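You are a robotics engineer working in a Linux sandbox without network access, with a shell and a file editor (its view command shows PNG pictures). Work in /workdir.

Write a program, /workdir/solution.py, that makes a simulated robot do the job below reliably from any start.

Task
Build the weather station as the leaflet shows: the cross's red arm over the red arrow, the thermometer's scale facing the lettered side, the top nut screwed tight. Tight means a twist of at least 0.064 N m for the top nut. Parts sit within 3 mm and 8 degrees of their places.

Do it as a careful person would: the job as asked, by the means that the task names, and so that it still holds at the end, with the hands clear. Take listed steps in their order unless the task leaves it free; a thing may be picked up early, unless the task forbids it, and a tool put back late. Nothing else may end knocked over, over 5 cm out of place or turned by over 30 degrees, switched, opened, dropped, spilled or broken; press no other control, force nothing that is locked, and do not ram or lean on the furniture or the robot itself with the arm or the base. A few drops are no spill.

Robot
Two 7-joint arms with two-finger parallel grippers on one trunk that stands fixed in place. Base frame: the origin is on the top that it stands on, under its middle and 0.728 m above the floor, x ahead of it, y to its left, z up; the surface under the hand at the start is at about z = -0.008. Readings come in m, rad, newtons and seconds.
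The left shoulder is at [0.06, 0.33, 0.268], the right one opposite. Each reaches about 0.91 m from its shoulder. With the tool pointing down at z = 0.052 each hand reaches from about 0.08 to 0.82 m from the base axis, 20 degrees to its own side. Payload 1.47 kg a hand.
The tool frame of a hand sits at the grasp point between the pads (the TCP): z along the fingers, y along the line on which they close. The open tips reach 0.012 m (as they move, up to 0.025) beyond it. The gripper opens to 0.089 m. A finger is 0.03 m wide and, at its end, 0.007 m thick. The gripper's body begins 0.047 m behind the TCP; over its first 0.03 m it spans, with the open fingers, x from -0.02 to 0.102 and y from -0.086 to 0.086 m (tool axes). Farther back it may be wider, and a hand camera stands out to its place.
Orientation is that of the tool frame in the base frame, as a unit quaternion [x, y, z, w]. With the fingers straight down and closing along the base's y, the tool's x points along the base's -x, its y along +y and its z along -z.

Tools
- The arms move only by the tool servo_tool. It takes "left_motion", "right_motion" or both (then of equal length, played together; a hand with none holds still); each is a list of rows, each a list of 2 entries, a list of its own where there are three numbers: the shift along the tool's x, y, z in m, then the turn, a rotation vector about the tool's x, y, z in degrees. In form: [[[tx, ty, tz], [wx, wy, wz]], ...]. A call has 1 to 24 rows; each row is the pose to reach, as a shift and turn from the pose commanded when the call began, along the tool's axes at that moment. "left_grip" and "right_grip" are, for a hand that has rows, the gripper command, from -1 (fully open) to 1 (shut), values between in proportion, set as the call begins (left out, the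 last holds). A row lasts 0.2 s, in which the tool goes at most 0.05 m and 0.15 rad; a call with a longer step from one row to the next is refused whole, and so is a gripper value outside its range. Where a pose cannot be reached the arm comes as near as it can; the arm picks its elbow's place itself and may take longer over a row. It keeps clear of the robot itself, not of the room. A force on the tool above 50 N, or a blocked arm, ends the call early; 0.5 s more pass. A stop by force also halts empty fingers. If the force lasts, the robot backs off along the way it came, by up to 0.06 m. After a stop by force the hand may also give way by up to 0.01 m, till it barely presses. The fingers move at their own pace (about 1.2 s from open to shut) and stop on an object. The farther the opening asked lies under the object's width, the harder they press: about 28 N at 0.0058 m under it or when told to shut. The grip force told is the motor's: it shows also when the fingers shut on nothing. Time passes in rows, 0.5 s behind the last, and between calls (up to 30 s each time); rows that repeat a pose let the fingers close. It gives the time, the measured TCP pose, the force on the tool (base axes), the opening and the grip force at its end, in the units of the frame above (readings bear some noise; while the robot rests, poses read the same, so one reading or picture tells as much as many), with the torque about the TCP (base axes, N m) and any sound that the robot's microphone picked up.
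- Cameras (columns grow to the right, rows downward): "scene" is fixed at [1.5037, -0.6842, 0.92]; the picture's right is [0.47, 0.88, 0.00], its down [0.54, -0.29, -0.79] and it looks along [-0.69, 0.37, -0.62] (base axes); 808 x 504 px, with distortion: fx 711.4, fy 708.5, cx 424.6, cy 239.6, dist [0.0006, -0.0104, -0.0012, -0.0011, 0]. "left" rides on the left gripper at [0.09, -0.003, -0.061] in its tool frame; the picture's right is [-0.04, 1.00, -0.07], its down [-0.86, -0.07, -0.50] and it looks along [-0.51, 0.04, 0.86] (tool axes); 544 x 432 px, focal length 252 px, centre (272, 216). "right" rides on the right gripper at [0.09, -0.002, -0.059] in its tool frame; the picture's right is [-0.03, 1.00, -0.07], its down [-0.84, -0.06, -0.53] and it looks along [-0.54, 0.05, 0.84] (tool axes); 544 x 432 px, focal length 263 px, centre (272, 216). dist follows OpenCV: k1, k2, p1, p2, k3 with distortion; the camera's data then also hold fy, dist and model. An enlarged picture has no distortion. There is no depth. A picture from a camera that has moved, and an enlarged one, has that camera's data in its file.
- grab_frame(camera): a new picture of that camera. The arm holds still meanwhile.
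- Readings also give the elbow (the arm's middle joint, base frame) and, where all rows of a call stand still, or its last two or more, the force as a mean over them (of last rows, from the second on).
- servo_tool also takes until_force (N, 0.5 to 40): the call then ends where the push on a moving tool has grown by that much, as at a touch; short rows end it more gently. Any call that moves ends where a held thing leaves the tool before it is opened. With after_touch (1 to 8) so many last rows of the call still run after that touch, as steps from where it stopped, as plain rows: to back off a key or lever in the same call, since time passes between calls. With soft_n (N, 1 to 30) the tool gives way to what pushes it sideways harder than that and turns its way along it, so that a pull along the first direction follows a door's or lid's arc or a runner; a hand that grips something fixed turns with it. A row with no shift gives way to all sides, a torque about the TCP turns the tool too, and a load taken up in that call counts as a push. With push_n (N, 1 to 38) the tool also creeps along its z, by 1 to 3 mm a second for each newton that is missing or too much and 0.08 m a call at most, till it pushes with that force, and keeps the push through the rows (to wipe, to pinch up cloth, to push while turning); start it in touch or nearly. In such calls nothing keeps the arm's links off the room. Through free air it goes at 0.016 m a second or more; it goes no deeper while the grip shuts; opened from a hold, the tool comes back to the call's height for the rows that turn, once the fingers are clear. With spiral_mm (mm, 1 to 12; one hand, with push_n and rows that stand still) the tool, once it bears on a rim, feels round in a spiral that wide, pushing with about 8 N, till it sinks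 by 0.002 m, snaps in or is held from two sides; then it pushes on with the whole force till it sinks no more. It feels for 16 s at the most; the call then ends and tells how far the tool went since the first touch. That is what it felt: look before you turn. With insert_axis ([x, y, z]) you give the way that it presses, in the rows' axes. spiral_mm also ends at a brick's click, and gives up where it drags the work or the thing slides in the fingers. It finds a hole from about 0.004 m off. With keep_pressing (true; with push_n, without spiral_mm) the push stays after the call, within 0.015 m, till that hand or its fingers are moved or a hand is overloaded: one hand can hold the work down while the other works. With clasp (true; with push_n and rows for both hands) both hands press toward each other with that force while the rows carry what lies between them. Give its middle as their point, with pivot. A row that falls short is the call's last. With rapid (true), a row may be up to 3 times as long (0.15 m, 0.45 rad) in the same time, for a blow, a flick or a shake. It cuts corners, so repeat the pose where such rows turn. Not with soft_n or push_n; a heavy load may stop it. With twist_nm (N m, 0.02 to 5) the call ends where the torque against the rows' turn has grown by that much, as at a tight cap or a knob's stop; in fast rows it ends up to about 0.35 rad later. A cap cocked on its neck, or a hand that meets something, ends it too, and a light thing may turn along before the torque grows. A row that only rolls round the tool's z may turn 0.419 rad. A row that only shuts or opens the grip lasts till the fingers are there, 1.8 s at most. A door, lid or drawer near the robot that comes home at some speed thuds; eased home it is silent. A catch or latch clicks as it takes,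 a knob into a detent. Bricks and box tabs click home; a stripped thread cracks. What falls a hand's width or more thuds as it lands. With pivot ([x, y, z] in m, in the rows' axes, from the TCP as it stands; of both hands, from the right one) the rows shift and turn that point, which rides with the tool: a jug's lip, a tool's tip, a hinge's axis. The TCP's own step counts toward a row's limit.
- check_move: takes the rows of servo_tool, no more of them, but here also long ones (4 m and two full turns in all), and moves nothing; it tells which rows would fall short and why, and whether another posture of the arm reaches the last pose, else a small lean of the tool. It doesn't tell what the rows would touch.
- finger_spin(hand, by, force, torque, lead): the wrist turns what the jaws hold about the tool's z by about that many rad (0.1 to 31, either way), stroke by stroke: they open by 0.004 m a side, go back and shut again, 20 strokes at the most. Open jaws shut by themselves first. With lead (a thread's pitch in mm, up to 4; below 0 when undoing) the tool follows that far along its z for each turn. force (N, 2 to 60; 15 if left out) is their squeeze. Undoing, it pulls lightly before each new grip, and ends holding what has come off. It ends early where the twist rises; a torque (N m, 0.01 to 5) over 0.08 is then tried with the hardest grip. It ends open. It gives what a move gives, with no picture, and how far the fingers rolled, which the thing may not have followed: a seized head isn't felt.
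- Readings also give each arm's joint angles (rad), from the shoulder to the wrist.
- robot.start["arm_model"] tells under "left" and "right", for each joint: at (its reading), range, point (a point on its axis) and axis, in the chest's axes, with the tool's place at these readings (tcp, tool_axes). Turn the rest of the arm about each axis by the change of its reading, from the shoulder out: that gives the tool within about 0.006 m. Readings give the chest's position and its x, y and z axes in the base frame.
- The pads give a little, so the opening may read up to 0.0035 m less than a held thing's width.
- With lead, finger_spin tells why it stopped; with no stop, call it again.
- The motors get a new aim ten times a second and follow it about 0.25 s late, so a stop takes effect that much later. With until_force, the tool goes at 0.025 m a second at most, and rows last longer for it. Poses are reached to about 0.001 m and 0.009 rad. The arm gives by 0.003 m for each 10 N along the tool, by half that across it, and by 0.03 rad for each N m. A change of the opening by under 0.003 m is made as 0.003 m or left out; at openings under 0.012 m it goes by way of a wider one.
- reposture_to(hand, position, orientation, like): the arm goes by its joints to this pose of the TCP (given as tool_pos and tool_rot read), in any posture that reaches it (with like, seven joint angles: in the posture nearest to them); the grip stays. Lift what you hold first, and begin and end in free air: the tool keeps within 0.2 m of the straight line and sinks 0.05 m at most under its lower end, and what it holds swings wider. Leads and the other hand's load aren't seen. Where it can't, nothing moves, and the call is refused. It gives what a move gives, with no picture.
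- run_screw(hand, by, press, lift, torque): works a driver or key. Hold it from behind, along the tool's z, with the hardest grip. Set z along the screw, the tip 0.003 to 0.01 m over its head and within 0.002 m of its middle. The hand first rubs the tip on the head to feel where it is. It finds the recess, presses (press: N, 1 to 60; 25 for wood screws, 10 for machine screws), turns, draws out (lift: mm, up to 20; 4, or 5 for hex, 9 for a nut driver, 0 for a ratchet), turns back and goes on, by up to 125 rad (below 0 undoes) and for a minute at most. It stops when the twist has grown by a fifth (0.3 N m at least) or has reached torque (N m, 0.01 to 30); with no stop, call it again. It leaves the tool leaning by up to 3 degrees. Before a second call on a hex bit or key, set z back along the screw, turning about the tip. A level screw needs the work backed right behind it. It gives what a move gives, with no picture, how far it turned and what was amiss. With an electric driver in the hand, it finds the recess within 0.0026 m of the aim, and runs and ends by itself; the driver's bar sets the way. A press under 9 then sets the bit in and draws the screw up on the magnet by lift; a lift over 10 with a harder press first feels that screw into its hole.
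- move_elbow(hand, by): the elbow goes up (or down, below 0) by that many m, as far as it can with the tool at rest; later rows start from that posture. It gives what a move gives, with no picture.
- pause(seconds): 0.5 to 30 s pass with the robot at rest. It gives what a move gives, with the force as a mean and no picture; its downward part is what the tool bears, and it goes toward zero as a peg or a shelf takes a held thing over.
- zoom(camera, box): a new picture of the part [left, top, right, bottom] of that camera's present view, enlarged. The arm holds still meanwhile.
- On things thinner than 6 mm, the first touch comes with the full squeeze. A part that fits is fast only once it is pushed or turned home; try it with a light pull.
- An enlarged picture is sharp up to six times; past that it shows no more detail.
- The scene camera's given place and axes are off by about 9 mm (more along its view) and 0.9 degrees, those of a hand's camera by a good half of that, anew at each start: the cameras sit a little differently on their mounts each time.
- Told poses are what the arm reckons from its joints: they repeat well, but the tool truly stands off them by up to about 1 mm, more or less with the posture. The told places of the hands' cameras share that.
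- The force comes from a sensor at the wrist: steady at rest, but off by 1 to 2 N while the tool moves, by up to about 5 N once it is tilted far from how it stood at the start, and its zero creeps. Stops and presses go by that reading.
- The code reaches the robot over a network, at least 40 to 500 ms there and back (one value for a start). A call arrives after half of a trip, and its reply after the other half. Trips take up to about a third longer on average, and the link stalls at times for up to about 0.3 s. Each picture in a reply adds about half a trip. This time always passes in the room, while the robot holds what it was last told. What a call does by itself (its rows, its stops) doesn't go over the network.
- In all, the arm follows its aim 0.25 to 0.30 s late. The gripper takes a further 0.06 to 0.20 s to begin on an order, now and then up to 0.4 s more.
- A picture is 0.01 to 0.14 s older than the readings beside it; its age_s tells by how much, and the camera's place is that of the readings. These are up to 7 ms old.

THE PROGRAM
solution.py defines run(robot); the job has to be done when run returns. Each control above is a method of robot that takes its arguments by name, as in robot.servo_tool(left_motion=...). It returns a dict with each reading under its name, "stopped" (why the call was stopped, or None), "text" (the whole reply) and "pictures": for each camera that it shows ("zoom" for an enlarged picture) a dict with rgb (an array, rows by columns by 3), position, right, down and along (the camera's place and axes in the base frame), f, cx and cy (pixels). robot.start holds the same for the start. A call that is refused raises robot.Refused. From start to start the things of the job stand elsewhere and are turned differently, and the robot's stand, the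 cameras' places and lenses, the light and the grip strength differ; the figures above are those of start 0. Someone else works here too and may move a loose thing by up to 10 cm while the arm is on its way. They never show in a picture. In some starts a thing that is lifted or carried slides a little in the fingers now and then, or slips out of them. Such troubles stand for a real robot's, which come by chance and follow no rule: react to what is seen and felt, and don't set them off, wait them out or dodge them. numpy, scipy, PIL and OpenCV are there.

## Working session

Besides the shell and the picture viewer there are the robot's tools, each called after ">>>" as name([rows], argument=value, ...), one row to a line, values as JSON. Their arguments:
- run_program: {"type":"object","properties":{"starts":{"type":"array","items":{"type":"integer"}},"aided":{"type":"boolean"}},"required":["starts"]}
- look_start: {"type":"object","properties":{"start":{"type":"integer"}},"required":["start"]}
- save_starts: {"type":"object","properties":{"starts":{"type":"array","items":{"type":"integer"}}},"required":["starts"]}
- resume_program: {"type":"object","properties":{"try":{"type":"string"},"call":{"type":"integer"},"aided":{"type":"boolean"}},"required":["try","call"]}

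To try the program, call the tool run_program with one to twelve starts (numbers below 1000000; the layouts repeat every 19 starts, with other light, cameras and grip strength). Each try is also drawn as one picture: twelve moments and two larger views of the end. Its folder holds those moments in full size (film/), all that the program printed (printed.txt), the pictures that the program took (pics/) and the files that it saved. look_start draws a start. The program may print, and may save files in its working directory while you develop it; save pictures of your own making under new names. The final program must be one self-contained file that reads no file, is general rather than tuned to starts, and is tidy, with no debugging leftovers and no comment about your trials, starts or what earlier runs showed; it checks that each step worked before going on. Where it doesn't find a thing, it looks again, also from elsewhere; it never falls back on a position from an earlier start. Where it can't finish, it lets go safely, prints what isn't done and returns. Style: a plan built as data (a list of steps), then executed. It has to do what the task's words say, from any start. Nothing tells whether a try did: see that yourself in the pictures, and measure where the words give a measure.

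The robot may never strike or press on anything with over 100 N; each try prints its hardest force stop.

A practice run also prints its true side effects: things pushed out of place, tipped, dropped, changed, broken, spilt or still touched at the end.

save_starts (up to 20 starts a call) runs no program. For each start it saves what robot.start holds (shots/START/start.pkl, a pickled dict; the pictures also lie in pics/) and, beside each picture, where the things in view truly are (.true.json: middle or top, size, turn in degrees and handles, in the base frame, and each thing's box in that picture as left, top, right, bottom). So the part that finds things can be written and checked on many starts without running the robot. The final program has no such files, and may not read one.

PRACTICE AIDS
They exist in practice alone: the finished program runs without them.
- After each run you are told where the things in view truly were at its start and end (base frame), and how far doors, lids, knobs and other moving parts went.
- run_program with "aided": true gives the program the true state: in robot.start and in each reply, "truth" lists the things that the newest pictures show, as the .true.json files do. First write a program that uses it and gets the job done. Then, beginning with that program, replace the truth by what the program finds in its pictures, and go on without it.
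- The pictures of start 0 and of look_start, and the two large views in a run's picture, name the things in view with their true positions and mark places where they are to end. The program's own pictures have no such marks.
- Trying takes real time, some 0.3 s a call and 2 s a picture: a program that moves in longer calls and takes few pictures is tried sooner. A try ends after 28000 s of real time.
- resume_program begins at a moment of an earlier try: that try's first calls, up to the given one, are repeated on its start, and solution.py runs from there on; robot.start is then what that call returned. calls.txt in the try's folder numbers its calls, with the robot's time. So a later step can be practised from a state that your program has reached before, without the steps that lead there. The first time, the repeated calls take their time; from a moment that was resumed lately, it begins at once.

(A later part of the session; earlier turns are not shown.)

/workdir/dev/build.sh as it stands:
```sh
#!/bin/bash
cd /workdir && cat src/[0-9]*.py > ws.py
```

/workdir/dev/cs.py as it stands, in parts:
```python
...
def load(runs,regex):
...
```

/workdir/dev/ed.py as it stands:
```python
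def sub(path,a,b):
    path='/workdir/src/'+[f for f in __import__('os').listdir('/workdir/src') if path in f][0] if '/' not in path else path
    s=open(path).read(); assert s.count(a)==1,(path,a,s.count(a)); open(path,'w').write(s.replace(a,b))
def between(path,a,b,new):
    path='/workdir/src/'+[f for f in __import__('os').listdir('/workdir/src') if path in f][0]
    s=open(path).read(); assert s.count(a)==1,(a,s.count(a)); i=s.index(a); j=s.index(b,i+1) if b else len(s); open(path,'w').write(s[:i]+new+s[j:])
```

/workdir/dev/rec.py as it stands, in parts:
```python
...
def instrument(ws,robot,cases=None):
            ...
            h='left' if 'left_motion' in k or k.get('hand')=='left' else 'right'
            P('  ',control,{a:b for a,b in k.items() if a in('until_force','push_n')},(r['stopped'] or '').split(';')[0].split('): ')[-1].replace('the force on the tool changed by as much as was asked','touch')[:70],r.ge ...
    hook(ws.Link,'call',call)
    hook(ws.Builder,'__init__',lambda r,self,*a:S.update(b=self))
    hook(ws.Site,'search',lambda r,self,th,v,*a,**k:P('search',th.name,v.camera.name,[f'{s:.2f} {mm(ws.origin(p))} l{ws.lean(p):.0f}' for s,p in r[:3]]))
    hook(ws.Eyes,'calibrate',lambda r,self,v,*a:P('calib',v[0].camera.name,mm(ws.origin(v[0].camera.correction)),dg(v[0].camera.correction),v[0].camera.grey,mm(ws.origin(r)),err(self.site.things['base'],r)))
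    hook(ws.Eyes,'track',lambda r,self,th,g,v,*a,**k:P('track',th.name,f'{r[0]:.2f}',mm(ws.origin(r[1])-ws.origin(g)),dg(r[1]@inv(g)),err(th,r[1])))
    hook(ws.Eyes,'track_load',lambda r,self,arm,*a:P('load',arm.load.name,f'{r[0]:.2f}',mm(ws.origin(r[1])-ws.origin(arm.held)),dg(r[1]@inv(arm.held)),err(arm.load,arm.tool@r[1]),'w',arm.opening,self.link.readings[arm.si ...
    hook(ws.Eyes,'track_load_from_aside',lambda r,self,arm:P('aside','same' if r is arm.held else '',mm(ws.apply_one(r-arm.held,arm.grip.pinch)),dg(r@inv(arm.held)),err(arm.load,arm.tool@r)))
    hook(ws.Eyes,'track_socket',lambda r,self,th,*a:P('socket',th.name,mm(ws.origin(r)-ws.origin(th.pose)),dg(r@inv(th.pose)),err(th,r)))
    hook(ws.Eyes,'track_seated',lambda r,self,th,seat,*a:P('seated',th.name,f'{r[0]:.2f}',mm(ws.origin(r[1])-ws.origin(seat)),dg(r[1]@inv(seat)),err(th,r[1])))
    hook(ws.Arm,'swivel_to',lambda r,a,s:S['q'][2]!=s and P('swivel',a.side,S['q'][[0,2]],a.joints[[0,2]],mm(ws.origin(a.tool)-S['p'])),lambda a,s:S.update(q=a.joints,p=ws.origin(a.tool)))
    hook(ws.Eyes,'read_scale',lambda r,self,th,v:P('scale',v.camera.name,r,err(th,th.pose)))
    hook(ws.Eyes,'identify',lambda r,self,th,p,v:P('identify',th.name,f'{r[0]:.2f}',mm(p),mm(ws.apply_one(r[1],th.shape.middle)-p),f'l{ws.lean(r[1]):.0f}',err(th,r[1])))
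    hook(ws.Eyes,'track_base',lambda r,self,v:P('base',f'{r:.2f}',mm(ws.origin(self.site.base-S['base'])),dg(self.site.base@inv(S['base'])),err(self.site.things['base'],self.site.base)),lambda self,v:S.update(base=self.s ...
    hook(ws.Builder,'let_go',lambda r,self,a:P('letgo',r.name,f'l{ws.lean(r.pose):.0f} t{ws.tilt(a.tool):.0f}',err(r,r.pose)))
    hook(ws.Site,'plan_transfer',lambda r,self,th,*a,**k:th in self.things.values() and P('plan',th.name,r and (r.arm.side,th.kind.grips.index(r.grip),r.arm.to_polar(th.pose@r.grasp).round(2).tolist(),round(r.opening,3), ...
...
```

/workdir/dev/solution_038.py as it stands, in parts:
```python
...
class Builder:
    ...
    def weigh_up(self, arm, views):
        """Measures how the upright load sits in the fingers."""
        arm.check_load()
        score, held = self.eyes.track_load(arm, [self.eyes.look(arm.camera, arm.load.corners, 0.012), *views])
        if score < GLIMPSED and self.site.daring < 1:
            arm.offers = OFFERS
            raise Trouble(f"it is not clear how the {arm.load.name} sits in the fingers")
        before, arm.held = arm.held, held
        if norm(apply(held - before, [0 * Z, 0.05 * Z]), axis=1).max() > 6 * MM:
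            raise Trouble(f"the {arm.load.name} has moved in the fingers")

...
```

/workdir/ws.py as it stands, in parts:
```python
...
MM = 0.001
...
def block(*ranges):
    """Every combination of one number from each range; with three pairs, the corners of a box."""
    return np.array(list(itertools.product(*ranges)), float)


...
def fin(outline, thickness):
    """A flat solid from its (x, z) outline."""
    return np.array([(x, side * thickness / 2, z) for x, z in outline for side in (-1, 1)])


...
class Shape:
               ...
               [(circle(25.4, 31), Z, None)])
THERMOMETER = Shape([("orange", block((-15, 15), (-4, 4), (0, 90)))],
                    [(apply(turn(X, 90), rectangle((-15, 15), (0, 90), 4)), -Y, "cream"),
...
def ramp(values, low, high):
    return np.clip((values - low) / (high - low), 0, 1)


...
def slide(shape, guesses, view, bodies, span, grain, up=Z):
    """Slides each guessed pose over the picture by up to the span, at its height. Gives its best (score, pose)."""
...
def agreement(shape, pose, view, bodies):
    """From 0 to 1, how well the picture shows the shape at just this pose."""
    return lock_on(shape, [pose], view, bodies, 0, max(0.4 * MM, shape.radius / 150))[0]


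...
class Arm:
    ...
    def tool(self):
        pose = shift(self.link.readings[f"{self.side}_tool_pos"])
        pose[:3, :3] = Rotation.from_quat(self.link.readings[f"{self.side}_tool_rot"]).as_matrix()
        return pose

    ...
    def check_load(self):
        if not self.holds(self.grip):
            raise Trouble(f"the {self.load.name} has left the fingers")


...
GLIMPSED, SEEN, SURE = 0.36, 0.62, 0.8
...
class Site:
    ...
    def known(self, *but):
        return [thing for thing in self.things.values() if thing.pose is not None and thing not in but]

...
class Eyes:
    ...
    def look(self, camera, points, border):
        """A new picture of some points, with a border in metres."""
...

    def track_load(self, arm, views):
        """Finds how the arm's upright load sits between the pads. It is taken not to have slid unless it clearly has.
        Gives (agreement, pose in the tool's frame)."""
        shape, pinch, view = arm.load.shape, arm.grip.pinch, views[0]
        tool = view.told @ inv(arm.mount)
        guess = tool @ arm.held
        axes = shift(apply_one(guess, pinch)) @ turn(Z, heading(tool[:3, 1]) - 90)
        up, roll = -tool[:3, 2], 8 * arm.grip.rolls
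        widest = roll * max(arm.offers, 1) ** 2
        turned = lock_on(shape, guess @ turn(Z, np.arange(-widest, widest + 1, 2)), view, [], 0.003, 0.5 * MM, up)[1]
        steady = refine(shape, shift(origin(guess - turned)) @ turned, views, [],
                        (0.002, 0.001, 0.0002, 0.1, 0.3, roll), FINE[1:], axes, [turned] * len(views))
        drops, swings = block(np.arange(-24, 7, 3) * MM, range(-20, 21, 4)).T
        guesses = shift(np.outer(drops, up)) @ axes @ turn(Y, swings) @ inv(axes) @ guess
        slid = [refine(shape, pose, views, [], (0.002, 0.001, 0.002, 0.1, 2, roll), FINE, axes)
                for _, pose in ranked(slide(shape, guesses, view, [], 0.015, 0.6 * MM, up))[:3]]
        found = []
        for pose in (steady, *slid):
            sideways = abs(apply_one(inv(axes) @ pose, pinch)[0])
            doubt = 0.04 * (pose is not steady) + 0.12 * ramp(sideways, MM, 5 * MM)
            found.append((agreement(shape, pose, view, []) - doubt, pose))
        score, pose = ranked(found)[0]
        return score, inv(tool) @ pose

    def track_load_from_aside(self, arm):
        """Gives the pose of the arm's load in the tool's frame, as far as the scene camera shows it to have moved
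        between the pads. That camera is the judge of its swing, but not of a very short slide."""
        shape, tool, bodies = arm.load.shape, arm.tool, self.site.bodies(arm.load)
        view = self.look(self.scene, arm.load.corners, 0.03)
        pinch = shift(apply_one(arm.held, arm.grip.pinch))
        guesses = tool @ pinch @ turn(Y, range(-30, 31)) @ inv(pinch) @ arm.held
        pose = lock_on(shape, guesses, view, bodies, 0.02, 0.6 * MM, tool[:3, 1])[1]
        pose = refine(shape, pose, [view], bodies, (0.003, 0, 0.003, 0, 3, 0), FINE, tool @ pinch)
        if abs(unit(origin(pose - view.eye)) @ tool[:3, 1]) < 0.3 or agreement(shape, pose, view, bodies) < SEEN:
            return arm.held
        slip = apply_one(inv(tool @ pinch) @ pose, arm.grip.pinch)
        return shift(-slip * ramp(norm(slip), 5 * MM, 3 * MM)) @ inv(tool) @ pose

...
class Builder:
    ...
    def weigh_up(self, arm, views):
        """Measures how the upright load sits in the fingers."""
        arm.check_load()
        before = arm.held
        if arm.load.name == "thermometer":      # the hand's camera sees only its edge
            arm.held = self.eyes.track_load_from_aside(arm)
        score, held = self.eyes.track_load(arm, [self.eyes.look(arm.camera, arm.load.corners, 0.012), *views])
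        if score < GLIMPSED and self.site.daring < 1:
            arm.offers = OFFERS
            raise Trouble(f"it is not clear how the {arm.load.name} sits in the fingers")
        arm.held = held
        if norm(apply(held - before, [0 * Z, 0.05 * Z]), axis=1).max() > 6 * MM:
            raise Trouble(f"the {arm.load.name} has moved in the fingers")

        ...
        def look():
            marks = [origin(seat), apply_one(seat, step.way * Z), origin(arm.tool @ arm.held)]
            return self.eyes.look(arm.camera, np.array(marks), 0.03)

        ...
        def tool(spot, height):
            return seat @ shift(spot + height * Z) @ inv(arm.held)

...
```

View /workdir/dev/v.png

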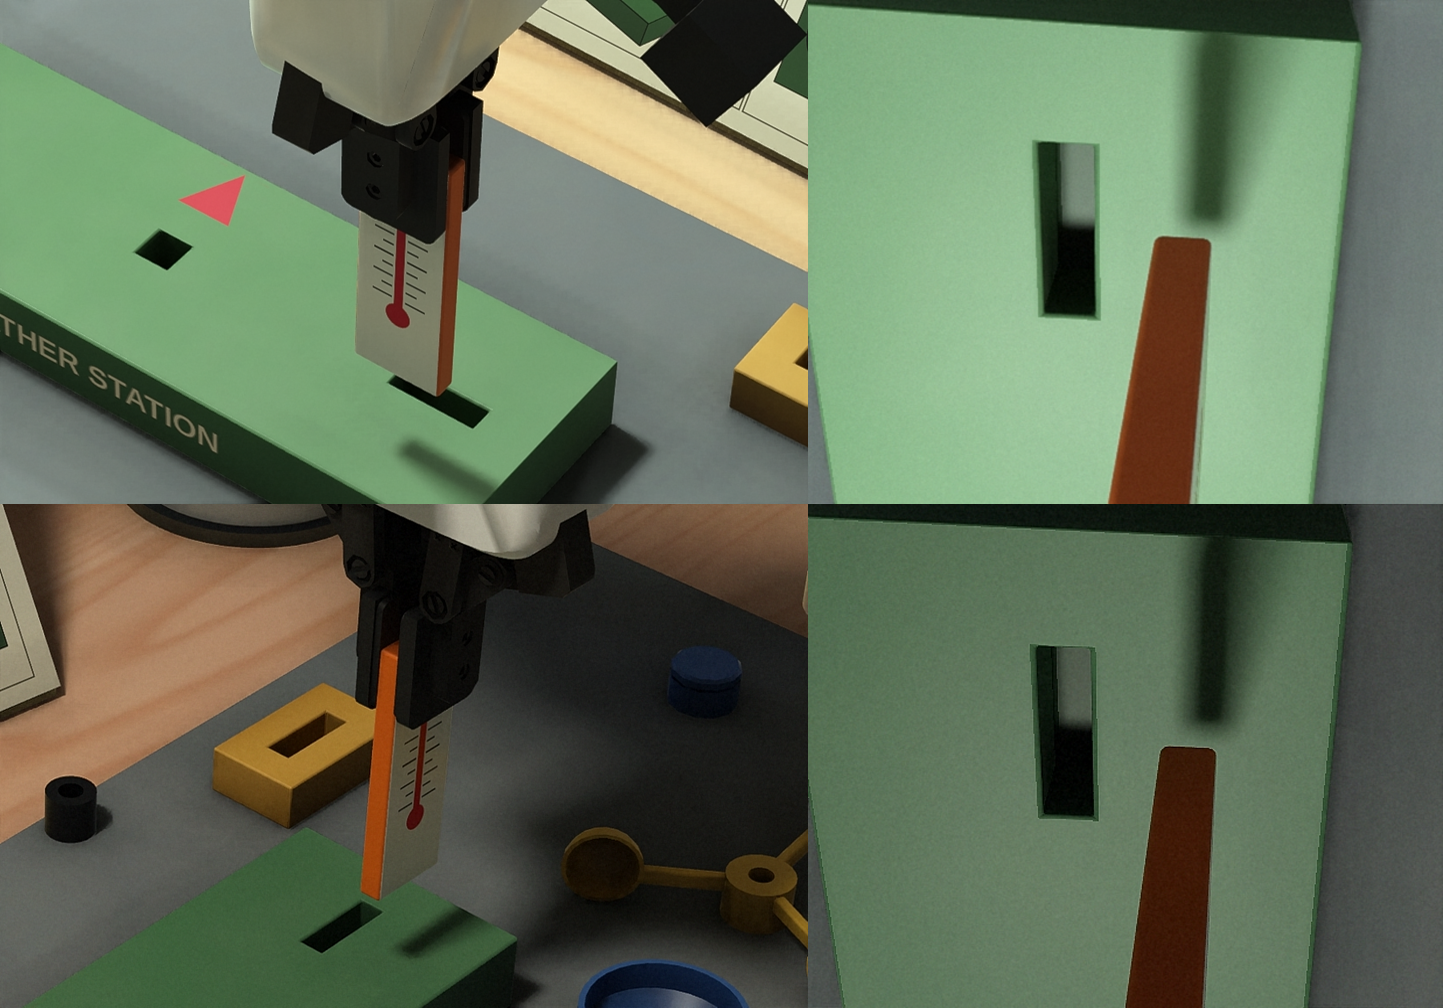

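```bash
cd /workdir; cat > /tmp/e.py <<'E'
from ed import *
sub('20','THERMOMETER = Shape([("orange", block((-15, 15), (-4, 4), (0, 90)))],','THERMOMETER = Shape([("orange", fin([(-15, 90), (-15, 1.3), (-14.3, 0), (14.3, 0), (15, 1.3), (15, 90)], 8))],')
sub('70','''        """Gives the pose of the arm's load in the tool's frame, as far as the scene camera shows it to have moved
        between the pads. That camera is the judge of its swing, but not of a very short slide."""
''','''        """Finds by the scene camera how the arm's load has swung and slid between the pads; a very short slide
        may be that camera's error. Gives the pose in the tool's frame, or None if it is not plain to see."""
''')
sub('70','''@ tool[:3, 1]) < 0.3 or agreement(shape, pose, view, bodies) < SEEN:
            return arm.held
''','''@ tool[:3, 1]) < 0.2 or agreement(shape, pose, view, bodies) < SURE:
            return None
''')
sub('70','ramp(norm(slip), 5 * MM, 3 * MM)','ramp(norm(slip), 4 * MM, 2 * MM)')
sub('70','''    def track_load(self, arm, views):
        """Finds how the arm's upright load sits between the pads. It is taken not to have slid unless it clearly has.
        Gives (agreement, pose in the tool's frame)."""
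''','''    def track_load(self, arm, views, roughly=None):
        """Finds how the arm's upright load sits between the pads, where that may be roughly known.
        Else it is taken not to have slid unless it clearly has. Gives (agreement, pose in the tool's frame)."""
''')
sub('70','''        guess = tool @ arm.held
        axes''','''        guess = tool @ (arm.held if roughly is None else roughly)
        axes''')
sub('70','''        drops, swings = block(''','''        if roughly is not None:
            return agreement(shape, steady, view, []), inv(tool) @ steady
        drops, swings = block(''')
sub('80','''        """Measures how the upright load sits in the fingers."""
        arm.check_load()
        before = arm.held
        if arm.load.name == "thermometer":      # the hand's camera sees only its edge
            arm.held = self.eyes.track_load_from_aside(arm)
        score, held = self.eyes.track_load(arm, [self.eyes.look(arm.camera, arm.load.corners, 0.012), *views])
''','''        """Measures how the upright load sits in the fingers. The hand's camera sees the thermometer only edge-on."""
        arm.check_load()
        roughly = self.eyes.track_load_from_aside(arm) if arm.load.name == "thermometer" else None
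        score, held = self.eyes.track_load(arm, [self.eyes.look(arm.camera, arm.load.corners, 0.012), *views], roughly)
''')
sub('80','''        arm.held = held
''','''        before, arm.held = arm.held, held
''')
E
dev/py /tmp/e.py; bash dev/build.sh; awk 'length>120' src/*.py
sed -i "s/lambda r,self,arm:P('aside','same' if r is arm.held else '',/lambda r,self,arm:P('aside none') if r is None else P('aside',/" dev/rec.py
sed -n '/=== step funnel/,/funnel is in its/p' runs/040_start455/out.txt | grep -v swivel | cut -c1-260 | head -60
```

```text
[ 254 t777 c76] === step funnel
[ 254 t777 c79] plan funnel ('right', 0, [67.24, 0.72, 0.03, 109.68, -17.08, -6.99], 0.073, 't40 c13')
[ 264 t808 c80] track funnel 0.97 (3.4 0.5 0.4) (-5.1 0.4 4.3) ERR(0.9 0.2 -0.8) yaw0 tilt58/58
Trouble: the funnel has to be taken another way
[ 265 t812 c80] === step funnel
[ 265 t812 c81] plan funnel ('right', 0, [67.17, 0.72, 0.03, 105.26, -14.75, -12.95], 0.073, 't40 c14')
[ 268 t816 c81] track funnel 0.96 (-0.0 -0.4 0.1) (-2.6 0.1 -0.1) ERR(0.9 0.2 -0.7) yaw-0 tilt58/58
[ 270 t820 c81] track funnel 0.98 (0.1 2.3 0.2) (1.9 0.1 5.2) ERR(1.0 1.0 -0.5) yaw-0 tilt58/58
Trouble: there is no clear way for the right arm
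[ 275 t832 c82] === step funnel
Trouble: there is no clear way for the right arm
[ 276 t834 c83] === step funnel
[ 279 t843 c84] base 0.92 (0.0 0.0 0.0) (0.0 -0.0 0.0) ERR(0.2 0.5 -0.6) yaw0 tilt0/0
[ 281 t843 c84] load funnel 0.96 (-0.6 -0.3 -0.5) (0.0 0.0 0.0) ERR(0.6 -0.5 -1.7) yaw-0 tilt0/5 w 0.0547 20.8
[ 283 t847 c84] socket tube (-6.0 -6.0 0.0) (-0.0 -0.0 -0.0) ERR(-5.1 -5.1 0.0) yaw0 tilt0/0
Trouble: the funnel did not go home
      touches (-0.2 -0.4 -1.0) (0.6 -0.1 -0.8) (-0.7 0.5 -0.7) (0.1 0.7 -0.7) (-0.7 0.1 -1.0) (1.6 0.2 -0.8) (-1.7 -0.8 -0.7) (0.7 -0.1 -0.9) (-1.1 -1.3 -0.9) (-0.3 0.3 -0.9) (0.2 -1.3 -1.3) (-0.6 -0.4 -1.0) (0.8 0.3 -1.1) (-1.4 0.4 -0.8) (0.9 -1.2 -1.1) (1.2 
[ 411 t1048 c85] === step funnel
[ 415 t1067 c86]    servo_tool {'until_force': 3} touch [0.5821, 0.2027, 0.0375] [-1.5, 1.9, -0.3] []
[ 416 t1068 c86] letgo funnel l0 t40 ERR(-0.1 -0.1 -0.4) yaw0 tilt0/0
Trouble: the funnel has to be taken anew
[ 419 t1076 c86] === step funnel
[ 434 t1112 c89] calib left (0.9 -2.4 3.1) (0.1 -0.4 -0.0) [95. 96. 90.] (514.6 -36.3 29.1) ERR(0.6 -0.3 0.1) yaw0 tilt0/0
[ 441 t1134 c100] identify funnel 0.95 (592.6 201.6 16.2) (-0.6 1.5 0.3) l1 ERR(1.0 0.1 0.5) yaw0 tilt1/0
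[ 441 t1134 c100] plan funnel ('left', 0, [-13.35, 0.55, 0.04, -80.25, -1.37, 0.07], 0.073, 't0 c2')
[ 445 t1156 c100] track funnel 0.98 (0.3 1.4 -0.7) (1.0 -0.4 0.0) ERR(1.2 1.3 -0.1) yaw-0 tilt0/0
[ 447 t1160 c101] track funnel 0.98 (0.4 -0.2 0.7) (-0.0 -0.3 -0.0) ERR(1.5 1.0 0.5) yaw-0 tilt0/0
[ 452 t1172 c102]    servo_tool {} the held thing left the tool [0.5908, 0.204, 0.2128] [0.0, -0.7, 0.0] []
Trouble: the left arm did not get through: stopped in row 5 (left hand): the held thing left the tool; the commanded pose is now the measured one
[ 453 t1173 c102] letgo funnel l0 t0 ERR(-0.1 -0.2 171.5) yaw-0 tilt0/0
[ 454 t1174 c102] === step funnel
[ 467 t1184 c104] search funnel scene ['0.94 (590.7 204.7 1.0) l0']
[ 473 t1204 c114] identify funnel 0.95 (590.6 204.7 16.5) (0.8 -0.9 0.0) l1 ERR(0.4 -0.2 0.5) yaw-0 tilt1/0
[ 473 t1204 c114] plan funnel ('left', 0, [-13.32, 0.55, 0.04, -86.13, -0.85, 0.16], 0.073, 't0 c2')
[ 477 t1226 c115] track funnel 0.98 (0.7 0.6 -0.7) (0.4 -0.3 0.0) ERR(1.1 0.3 -0.2) yaw0 tilt0/0
[ 479 t1230 c115] track funnel 0.96 (0.2 0.2 0.7) (0.5 -0.2 0.0) ERR(1.2 0.3 0.5) yaw0 tilt0/0
[ 486 t1247 c117] base 0.98 (0.0 0.0 0.0) (0.0 0.0 0.0) ERR(0.6 -0.3 0.1) yaw0 tilt0/0
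[ 488 t1247 c117] load funnel 0.94 (-0.2 -0.7 0.3) (-0.0 0.1 -0.0) ERR(1.5 -0.5 0.7) yaw0 tilt0/0 w 0.0545 21.2
[ 490 t1252 c117] socket tube (0.1 -0.9 1.0) (0.0 0.1 -0.0) ERR(0.8 -0.8 1.6) yaw0 tilt0/0
      touches (-0.6 0.3 -10.3)
[ 495 t1265 c117] letgo funnel l0 t0 ERR(1.6 -0.6 1.3) yaw0 tilt0/0
[ 497 t1267 c117] seated funnel 0.98 (-0.4 -0.8 -0.0) (-0.8 0.8 0.0) ERR(0.8 -1.4 1.6) yaw0 tilt1/0
The funnel is in its place.
```

>>> run_program(starts=[447,452,437,448], aided=true)

```text
start 447: the program ran to its end; ended at 418 s after 214 calls; force stops 0; side effects: none; picture: runs/042_start447/film.png
truly, at the start (base frame, m): mast middle [0.52, -0.53, 0.079], turned 105.0 degrees; direction cross middle [0.6, -0.686, 0.008], turned 12.0 degrees; spacer middle [0.721, -0.247, 0.008], turned 0.0 degrees; wind vane middle [0.766, -0.589, 0.013], turned 123.0 degrees; spacer middle [0.689, -0.056, 0.008], turned 52.0 degrees; wind cup rotor middle [0.591, 0.102, 0.014], turned 104.0 degrees; rain tube middle [0.41, 0.002, 0.037], turned -71.0 degrees; rain funnel middle [0.449, 0.122, 0.006], turned 47.0 degrees; thermometer middle [0.452, -0.14, 0.049], turned -80.0 degrees; top nut middle [0.418, -0.166, 0.008], turned 128.0 degrees; leaflet middle [0.291, -0.387, 0.124], turned 108.0 degrees; weather station base middle [0.574, -0.317, 0.014], turned 100.0 degrees; grey work board middle [0.594, -0.314, 0.005], turned 100.0 degrees
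truly, at the end (base frame, m): mast middle [0.52, -0.53, 0.079], turned 105.0 degrees; direction cross middle [0.6, -0.686, 0.008], turned 12.0 degrees; spacer middle [0.721, -0.247, 0.008], turned 0.0 degrees; wind vane middle [0.766, -0.589, 0.013], turned 123.0 degrees; spacer middle [0.689, -0.056, 0.008], turned 52.0 degrees; wind cup rotor middle [0.591, 0.102, 0.014], turned 104.0 degrees; rain tube middle [0.41, 0.002, 0.037], turned -71.0 degrees; rain funnel middle [0.449, 0.122, 0.006], turned 47.0 degrees; thermometer middle [0.556, -0.213, 0.055], turned 100.0 degrees; top nut middle [0.418, -0.166, 0.008], turned 128.0 degrees; leaflet middle [0.291, -0.387, 0.124], turned 108.0 degrees
4 placed; 3 troubles; The weather station is built.

start 452: the program ran to its end; ended at 447 s after 247 calls; force stops 0; side effects: none; picture: runs/042_start452/film.png
truly, at the start (base frame, m): mast middle [0.344, -0.166, 0.084], turned 75.0 degrees; direction cross middle [0.321, -0.348, 0.013], turned -88.0 degrees; spacer middle [0.624, -0.101, 0.013], turned 69.0 degrees; wind vane middle [0.538, -0.33, 0.018], turned 16.0 degrees; spacer middle [0.527, 0.282, 0.013], turned 61.0 degrees; wind cup rotor middle [0.633, 0.281, 0.019], turned -24.0 degrees; rain tube middle [0.389, 0.459, 0.033], turned 142.0 degrees; rain funnel middle [0.645, 0.119, 0.02], turned -93.0 degrees; thermometer middle [0.442, 0.216, 0.054], turned -104.0 degrees; top nut middle [0.546, 0.374, 0.013], turned 83.0 degrees; orange t-shirt middle [0.421, 0.631, 0.007], its own corners (two of the hem, then the upper outer ends) [[0.421, 0.744, 0.009], [0.494, 0.724, 0.004], [0.493, 0.643, 0.005], [0.367, 0.675, 0.007]], the middle of its top edge [0.444, 0.74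, 0.005], 28% lying open; weather station base middle [0.481, 0.005, 0.019], turned 76.0 degrees; grey work board middle [0.5, 0.0, 0.01], turned 76.0 degrees
truly, at the end (base frame, m): mast middle [0.344, -0.166, 0.084], turned 75.0 degrees; direction cross middle [0.321, -0.348, 0.013], turned -88.0 degrees; spacer middle [0.624, -0.101, 0.013], turned 69.0 degrees; wind vane middle [0.538, -0.33, 0.018], turned 16.0 degrees; spacer middle [0.527, 0.282, 0.013], turned 61.0 degrees; wind cup rotor middle [0.633, 0.281, 0.019], turned -24.0 degrees; rain tube middle [0.389, 0.459, 0.033], turned 142.0 degrees; rain funnel middle [0.645, 0.119, 0.02], turned -93.0 degrees; thermometer middle [0.507, 0.107, 0.06], turned 76.0 degrees; top nut middle [0.546, 0.374, 0.013], turned 83.0 degrees
4 placed; 2 troubles; The weather station is built.

start 437: the program ran to its end; ended at 556 s after 350 calls; force stops 0; side effects: none; picture: runs/042_start437/film.png
truly, at the start (base frame, m): mast middle [0.3, -0.055, 0.08], turned -178.0 degrees; direction cross middle [0.16, -0.079, 0.009], turned -135.0 degrees; spacer middle [0.447, -0.205, 0.009], turned 130.0 degrees; wind vane middle [0.27, -0.307, 0.014], turned 173.0 degrees; spacer middle [0.697, -0.17, 0.009], turned -159.0 degrees; wind cup rotor middle [0.897, -0.17, 0.015], turned -44.0 degrees; rain tube middle [0.599, 0.026, 0.038], turned 50.0 degrees; rain funnel middle [0.769, -0.042, 0.016], turned 95.0 degrees; thermometer middle [0.689, 0.009, 0.05], turned -169.0 degrees; top nut middle [0.751, 0.063, 0.009], turned -95.0 degrees; leaflet middle [0.48, 0.171, 0.125], turned 9.0 degrees; weather station base middle [0.512, -0.111, 0.015], turned 9.0 degrees; grey work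 board middle [0.515, -0.131, 0.006], turned 9.0 degrees
truly, at the end (base frame, m): mast middle [0.3, -0.055, 0.08], turned -178.0 degrees; direction cross middle [0.16, -0.079, 0.009], turned -135.0 degrees; spacer middle [0.447, -0.205, 0.009], turned 130.0 degrees; wind vane middle [0.27, -0.307, 0.014], turned 173.0 degrees; spacer middle [0.697, -0.17, 0.009], turned -159.0 degrees; wind cup rotor middle [0.897, -0.17, 0.015], turned -44.0 degrees; rain tube middle [0.599, 0.026, 0.038], turned 50.0 degrees; rain funnel middle [0.769, -0.042, 0.016], turned 95.0 degrees; thermometer middle [0.616, -0.093, 0.056], turned 10.0 degrees; top nut middle [0.751, 0.063, 0.009], turned -95.0 degrees; toy crane crank middle [0.443, 0.617, 0.17], turned to -0.0 degrees (shut 0.0, open 720.0); toy crane jib middle [0.457, 0.579, 0.137], turned to 0.0 degrees (shut 0.0, open 90.0)
truly, parts that move: toy crane crank turns from 0 (shut) to 720 (open) degrees: -0 at the start, -0 to -0 on the way, -0 at the end; toy crane jib turns from 0 (shut) to 90 (open) degrees: 0 at the start, 0 to 0 on the way, 0 at the end
4 placed; 3 troubles; The weather station is built.

start 448: the program ran to its end; ended at 754 s after 500 calls; force stops 0; side effects: none; picture: runs/042_start448/film.png
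truly, at the start (base frame, m): mast middle [0.289, -0.059, 0.079], turned -125.0 degrees; direction cross middle [0.221, -0.188, 0.008], turned 102.0 degrees; spacer middle [0.467, -0.22, 0.008], turned -46.0 degrees; wind vane middle [0.377, -0.286, 0.013], turned -106.0 degrees; spacer middle [0.538, 0.356, -0.001], turned -62.0 degrees; wind cup rotor middle [0.646, 0.017, 0.013], turned 145.0 degrees; rain tube middle [0.776, 0.237, 0.037], turned -73.0 degrees; rain funnel middle [0.652, 0.487, 0.006], turned -57.0 degrees; thermometer middle [0.554, 0.234, 0.049], turned -132.0 degrees; top nut middle [0.5, 0.212, 0.008], turned 18.0 degrees; leaflet middle [0.248, 0.239, 0.123], turned 65.0 degrees; weather station base middle [0.49, 0.029, 0.014], turned 48.0 degrees; grey work board middle [0.504, 0.015, 0.005], turned 48.0 degrees
truly, at the end (base frame, m): mast middle [0.289, -0.059, 0.079], turned -125.0 degrees; direction cross middle [0.221, -0.188, 0.008], turned 102.0 degrees; spacer middle [0.467, -0.22, 0.008], turned -46.0 degrees; wind vane middle [0.377, -0.286, 0.013], turned -106.0 degrees; spacer middle [0.538, 0.356, -0.001], turned -62.0 degrees; wind cup rotor middle [0.646, 0.017, 0.013], turned 145.0 degrees; rain tube middle [0.776, 0.237, 0.037], turned -73.0 degrees; rain funnel middle [0.652, 0.487, 0.006], turned -57.0 degrees; thermometer middle [0.559, 0.106, 0.055], turned 48.0 degrees; top nut middle [0.5, 0.212, 0.008], turned 18.0 degrees; weather station base middle [0.489, 0.029, 0.014], turned 48.0 degrees; grey work board middle [0.504, 0.015, 0.005], turned 48.0 degrees; leaflet middle [0.248, 0.239, 0.123], turned 65.0 degrees
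truly, parts that move: toy crane jib turns from 0 (shut) to 90 (open) degrees: 0 at the start, 0 to 0 on the way, 0 at the end
3 placed; 3 troubles; [ 499 t751 c68] track thermometer 0.80 (4.0 5.3 -0.1) (3.1 -2.3 0.3) ERR(0.2 1.9 -1.3) yaw-0 tilt4/0
```

```bash
cd /workdir; for s in 447 452 437 448; do echo "## $s"; grep -E "OFF|raw|aside|load|socket|touches|Trouble" runs/042_start$s/out.txt | sed -E 's/^\[[^]]*\] //; s/thermometer //; s/ w 0.*//; s/ yaw\S+//; s/^ +//' | cut -c1-150 | tr '\n' ' ' | sed 's/OFF/\nOFF/g'; echo; done | cut -c1-1800
```

```text
## 447

OFF [0 0 0] raw [-0.3 -0.   0.2] 0.92 cos -0.41 aside (0.0 0.0 -0.0) (0.0 -1.8 0.0) ERR(0.1 0.7 0.5) tilt2/2 load 0.95 (-4.2 -0.1 0.0) (-0.0 -1.4 0.0) ERR(0.3 -1.3 0.5) tilt1/2 socket base (-0.9 -0.4 -0.5) (-0.1 0.0 -0.2) ERR(-0.0 -0.6 -0.1) tilt0/0 touches (-0.7 0.3 -2.3) (-0.0 -0.3 0.2) (1.1 -0.4 0.8) (0.9 -0.4 0.8) (-0.6 0.6 -17.2) 
OFF [0. 0. 9.] raw [-3.   0.   1.7] 0.92 cos -0.41 aside (-2.2 0.0 1.3) (-0.0 -14.1 0.0) ERR(-0.3 0.1 0.8) tilt14/14 load 0.89 (-23.8 -0.1 -1.0) (-0.0 -14.1 0.0) ERR(0.0 -2.2 0.8) tilt14/14 Trouble: the has moved in the fingers raw [2.4 0.  0.7] 0.92 cos -0.41 aside (0.6 0.0 0.2) (0.0 -0.1 -0.0) ERR(0.4 -1.7 0.0) tilt0/0 load 0.90 (0.9 -0.2 0.3) (-0.0 0.2 -0.0) ERR(0.2 -1.5 -0.1) tilt0/0 socket base (-0.6 0.0 0.1) (0.0 -0.0 0.1) ERR(0.2 -0.2 0.4) tilt0/0 touches (-0.7 -0.1 -1.5) (0.6 -0.2 -0.2) (-0.6 0.6 -18.2) 
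OFF [ 3.4 -8.9  0. ] raw [-2.1 -0.   8. ] 0.92 cos -0.4 aside (-2.1 -0.0 8.0) (-0.0 -2.3 0.0) ERR(-0.4 0.1 -0.6) tilt2/2 load 0.96 (-7.5 0.1 8.0) (-0.1 -1.9 0.0) ERR(0.1 -2.4 -0.6) tilt2/2 Trouble: the has moved in the fingers raw [ 3.   0.  -0.9] 0.92 cos -0.41 aside (1.7 0.0 -0.5) (-0.0 -0.9 0.0) ERR(-0.1 -1.0 -0.2) tilt1/1 load 0.96 (-0.2 -0.1 -0.5) (-0.0 -0.6 0.0) ERR(-0.1 -2.0 -0.2) tilt1/1 socket base (-1.0 -0.2 -0.6) (-0.0 0.0 -0.1) ERR(-0.2 -0.5 -0.3) tilt0/0 touches (-0.6 -0.1 -1.1) (0.9 -0.6 0.1) (0.3 0.3 0.2) (-1.1 -0.6 -17.8) 
OFF [ 4.9 -6.6 -2.6] raw [-4.  -0.   5.7] 0.92 cos -0.41 aside (-4.0 -0.0 5.7) (0.0 -0.7 0.0) ERR(-0.3 0.3 0.7) tilt1/1 load 0.94 (-6.0 -0.1 5.8) (-0.0 -0.3 0.0) ERR(-0.1 -1.1 0.6) tilt0/1 Trouble: the has moved in the fingers raw [2.2 0.  0. ] 0.93 cos -0.41 aside (0.2 -0.0 0.0) (-0.0 -0.7 0.0) ERR(-0.1 -1.4 -0.1) tilt1/1 load 0.91 (-0.0 -0.1 0.1) (0.0 -0.5 0.0) ERR(-0.2 -0.8 -0.2) tilt1/1 socket base (-0.8 -0.0 -0.4) (-0.0 0.0 -0.0) ERR(0.1 -0.3 -0.1) tilt0/0 touches (-0.3 -0.1 -17.5) 
## 452

OFF [0 0 0] raw [-0.   0.  -0.4] 0.89 cos 0.6 aside (0.0 0.0 0.0) (-0.0 -1.4 -0.0) ERR(0.2 -0.4 0.1) tilt1/2 load 0.95 (-3.0 -0.2 -0.1) (0.0 -1.2 -0.0) ERR(0.6 0.7 0.2) tilt1/2 socket base (-0.1 0.3 0.1) (-0.0 -0.0 0.0) ERR(0.1 0.2 -0.3) tilt0/0 touches (-0.1 0.3 -1.5) (0.1 -0.1 -17.8) 
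OFF [0.  0.  4.3] raw [ 3.5  0.  -3.6] 0.91 cos -0.58 aside (3.5 0.0 -3.6) (-0.0 -2.3 -0.0) ERR(-0.3 0.1 -0.1) tilt2/2 load 0.90 (-2.2 -0.5 -3.6) (-0.0 -2.6 -0.0) ERR(-1.4 -2.1 -0.2) tilt3/2 socket base (-0.6 -0.3 -0.7) (-0.0 0.0 0.2) ERR(-0.4 -0.4 -1.1) tilt0/0 touches (-0.2 0.1 0.7) (0.6 0.3 0.7) (-0.8 -0.9 0.7) (0.5 -0.1 0.5) (-0.8 -0.2 0.5) (1.0 -0.0 0.7) (-1.5 0.5 -0.1) (0.6 -0.8 0.9) (-0.1 0.5 0.7) (-0.4 
OFF [ 5.1 -3.8  0. ] raw [-4.3  0.   2.6] 0.88 cos -0.57 aside (-4.3 0.0 2.6) (-0.0 -2.2 -0.0) ERR(-0.3 -0.2 0.5) tilt2/2 load 0.93 (-7.8 -0.4 2.6) (0.0 -1.9 0.0) ERR(-0.9 -0.9 0.4) tilt2/2 Trouble: the has moved in the fingers raw [0.4 0.  0.5] 0.9 cos -0.58 aside (0.0 -0.0 0.0) (-0.0 -0.4 0.0) ERR(-0.5 -0.7 -0.4) tilt0/0 load 0.92 (-0.3 0.0 0.1) (0.0 -0.0 0.0) ERR(-0.5 -0.8 -0.5) tilt0/0 socket base (-0.6 0.1 -0.7) (-0.1 0.0 0.0) ERR(-0.4 -1.0 -1.1) tilt0/0 touches (-0.5 0.2 -17.1) 
OFF [-3.8 -3.7  6.8] raw [7.5 0.  3.6] 0.86 cos -0.57 aside (7.5 0.0 3.6) (-0.0 -7.5 0.0) ERR(0.1 -0.3 -1.1) tilt8/8 load 0.94 (-5.8 -1.0 3.0) (0.1 -7.4 -0.0) ERR(-1.6 -3.1 -1.2) tilt7/8 Trouble: the has moved in the fingers raw [ 2.2 -0.  -0.3] 0.89 cos -0.58 aside (0.2 0.0 -0.0) (0.0 -0.2 0.0) ERR(-1.6 -2.2 -2.4) tilt0/0 load 0.93 (-0.3 0.1 0.0) (-0.0 -0.5 -0.0) ERR(-1.5 -2.2 -2.5) tilt1/0 socket base (-0.7 0.3 -0.5) (-0.0 0.0 -0.0) ERR(-0.5 -0.8 -0.8) tilt0/0 touches (-0.1 -0.1 -1.2) (0.8 -0.4 -1.1) (0.4 0.6 -1.3) (-1.0 -0.1 -1.1) (-0.3 0.0 -1.2) (0.7 0.2 -1.1) (0.0 -0.2 -1.3) (0.5 0.3 -1.2) (-2.6 1.5 -2.8) 
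## 437

OFF [0 0 0] raw [ 2.8  0.  -1.2] 0.88 cos -0.62 aside (1.4 0.0 -0.6) (-0.0 0.7 -0.0) ERR(-0.4 -0.6 -1.1) tilt1/1 load 0.94 (1.1 -0.2 -0.9) (-0.0 0.9 0.0) ERR(-0.5 -1.9 -0.8) tilt1/1 socket base (-0.3 0.3 0.4) (0.1 -0.1 -0.1) ERR(-0.9 1.3 -0.7) tilt0/0 Trouble: the did not go home touches (0.3 -0.3 -0.5) (-0.1 -0.1 -0.2) (-0.2 0.4 -0.1) (0.7 0.1 -0.4) (-1.4 0.4 -0.3) (-0.2 -0.1 -0.2) (-1.1 -0.8 -0.2) (1.1 0.4 -0.2) (-1.1 0.1 -0. raw [ 3.2 -0.  -0.1] 0.91 cos -0.61 aside (1.9 -0.0 -0.0) (0.0 -0.5 0.0) ERR(-0.5 -0.7 -1.2) tilt1/1 load 0.95 (-0.0 0.1 0.3) (-0.0 -0.5 0.0) ERR(-0.3 -2.0 -0.8) tilt1/1 socket base (-0.2 0.0 0.2) (0.0 -0.1 -0.1) ERR(-0.7 1.0 -0.8) tilt0/0 Trouble: the did not go home touches (0.3 -0.5 -0.2) (-0.5 0.6 -0.3) (0.3 -0.8 -0.5) (0.7 0.6 -0.2) (-0.5 0.3 -0.5) (0.2 -0.3 -0.4) (-2.0 -0.6 -1.3) (-0.1 -0.3 -0.3) (0.3 0.0 -0.3 raw [ 2.8 -0.   1.1] 0.94 cos -0.62 aside (1.3 -0.0 0.5) (-0.0 0.1 -0.0) ERR(-0.5 -0.2 0.6) tilt0/0 load 0.94 (1.8 0.0 0.6) (-0.0 -0.1 0.0) ERR(-0.5 0.3 0.4) tilt0/0 socket base (0.0 -0.0 0.1) (0.0 -0.1 -0.1) ERR(-0.5 0.9 -1.0) tilt0/0 touches (0.0 -0.5 -0.5) (-0.2 -0.1 -16.9) 
OFF [ 0.   0.  -4.8] raw [ 3.1 -0.  -3.2] 0.94 cos -0.3 aside (3.1 -0.0 -3.2) (0.0 8.1 -0.0) ERR(-1.2 0.1 -0.9) tilt8/7 load 0.95 (12.2 -0.1 -3.8) (-0.2 7.8 -0.0) ERR(-3.1 0.1 -1.1) tilt7/7 Trouble: the has moved in the fingers raw [ 0.1 -0.   0.2] 0.92 cos -0.29 aside (-0.0 0.0 -0.0) (0.0 1.3 0.0) ERR(-2.4 0.4 -1.3) tilt2/0 load 0.92 (1.0 -0.0 0.1) (-0.0 1.0 0.0) ERR(-3.0 0.4 -1.6) tilt1/0 socket base (-1.0 0.6 0.0) (0.0 -0.0 -0.0) ERR(-1.6 1.6 -1.0) tilt0/0 touches (-1.0 -0.1 -1.9) (0.5 0.5 0.2) (-0.7 -0.6 -1.6) (1.2 0.2 -0.1) (-0.6 0.3 -17.8) 
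OFF [ 4.5 -3.2  0. ] raw [-2.   0.   1.8] 0.95 cos -0.29 aside (-0.6 0.0 0.6) (-0.0 2.9 0.0) ERR(-1.1 0.8 -1.5) tilt3/3 load 0.91 (1.3 0.2 0.5) (-0.2 2.8 -0.0) ERR(-3.0 0.4 -1.5) tilt3/3 socket base (-0.9 1.0 -0.2) (0.0 0.0 0.1) ERR(-1.5 1.9 -1.3) tilt0/0 touches (0.2 -0.0 0.2) (-1.3 -0.5 -17.5) 
OFF [ 1.  -6.2 -0.4] raw [ 0.4 -0.   4.1] 0.94 cos -0.29 aside (0.4 -0.0 4.1) (0.0 3.2 0.0) ERR(-2.6 0.7 -2.3) tilt3/3 load 0.95 (3.2 -0.0 4.1) (-0.2 3.1 -0.0) ERR(-4.1 0.6 -2.4) tilt3/3 socket base (-0.8 0.7 0.1) (0.0 -0.0 0.2) ERR(-1.3 1.6 -1.0) tilt0/0 touches (0.7 0.1 -0.6) (-0.6 -0.1 -0.6) (-0.6 0.4 -1.0) (1.0 0.0 -0.8) (-0.2 -0.8 -0.8) (0.2 -0.2 -0.7) (0.2 0.6 -0.9) (-1.7 -0.2 -18.8) 
## 448

OFF [0 0 0] raw [15.4  0.  10.6] 0.95 cos -0.02 aside none load 0.94 (-0.9 -0.1 0.1) (0.0 -0.2 0.0) ERR(0.7 0.4 0.2) tilt0/1 socket base (-0.2 0.1 -0.1) (-0.0 0.0 -0.1) ERR(-1.0 -0.1 -0.7) tilt0/0 touches (-0.3 0.1 -17.8) 
OFF [ 0.   0.  -6.2] raw [-0.4 -0.  -3.1] 0.93 cos 0.07 aside none load 0.87 (2.5 0.5 -0.5) (-0.1 3.4 0.0) ERR(-2.2 -3.7 -2.2) tilt3/3 socket base (-1.0 0.1 -0.3) (-0.0 0.0 0.2) ERR(-0.8 -0.1 -0.9) tilt0/0 Trouble: the did not go home touches (0.6 -0.5 -1.3) (-0.5 -0.2 -1.4) (0.6 0.3 -1.5) (-0.4 0.5 -1.5) (-0.1 -0.3 -1.3) (-0.7 0.2 -1.5) (0.6 0.3 -1.5) (-1.4 -0.5 -1.5) (1.3 0.6 -1.5 raw [5.1 0.  1.4] 0.94 cos 0.07 aside none load 0.95 (-0.1 -0.2 -0.0) (0.1 -0.1 -0.0) ERR(-3.1 -3.2 -2.5) tilt0/1 socket base (-1.0 0.1 -0.3) (0.0 0.1 0.2) ERR(-0.7 -0.1 -0.9) tilt0/0 Trouble: the did not go home touches (0.2 -0.7 -1.5) (0.0 0.9 -1.5) (-0.1 -0.2 -1.5) (0.7 0.2 -1.5) (-1.5 -0.3 -1.6) (0.1 0.3 -1.6) (-0.7 0.1 -1.6) (0.7 -0.7 -1.5) (1.7 0.3 -1.3)  raw [5.1 0.  1. ] 0.93 cos 0.07 aside none load 0.95 (-0.0 -0.0 -0.0) (0.0 -0.0 -0.0) ERR(-2.6 -3.6 -2.8) tilt0/1 socket base (-1.0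 0.2 -0.5) (0.0 0.1 0.2) ERR(-0.7 0.1 -1.1) tilt0/0 touches (0.7 -0.6 -1.2) (0.4 0.9 -1.1) (-0.3 -0.7 -1.4) (-0.4 -0.1 -1.3) (1.0 0.2 -1.3) (-0.0 -0.0 -1.2) (-0.6 0.6 -1.3) (-1.3 -0.6 -1.4) (1.0 -0.3 -1 
OFF [ 5.8 -8.1  0. ] raw [-11.5  -0.    7.1] 0.88 cos 0.07 aside none load 0.87 (-0.8 0.1 0.1) (-0.0 0.2 0.0) ERR(1.9 1.6 6.4) tilt0/0 socket base (-0.7 0.2 -0.2) (0.0 0.0 0.2) ERR(-0.5 0.0 -0.8) tilt0/0 Trouble: the did not go home touches (0.4 0.6 7.0) (0.6 -0.3 7.1) (-0.8 -0.4 6.8) (0.2 0.8 6.9) (-0.9 -0.1 7.3) (0.2 -0.2 7.1) (-0.7 0.2 6.8) (1.5 -0.4 7.0) (0.5 -0.5 6.9) (1.4 0. raw [-10.3   0.    6.9] 0.89 cos 0.06 aside none load 0.88 (0.2 -0.0 0.0) (-0.0 0.2 0.0) ERR(1.6 2.3 6.0) tilt0/0 socket base (-0.7 0.1 -0.3) (-0.0 0.0 0.2) ERR(-0.4 -0.0 -1.0) tilt0/0 touches (-0.1 -0.1 7.0) (0.7 -0.2 7.0) (-0.7 0.4 6.9) (-0.1 0.9 7.2) (-0.7 -1.0 7.0) (0.2 0.1 7.2) (-0.6 -0.2 7.1) (1.2 -0.0 7.0) (0.2 -0.3 6.9) (-0.7 
OFF [-0.7 -4.2 -0.8] 
```

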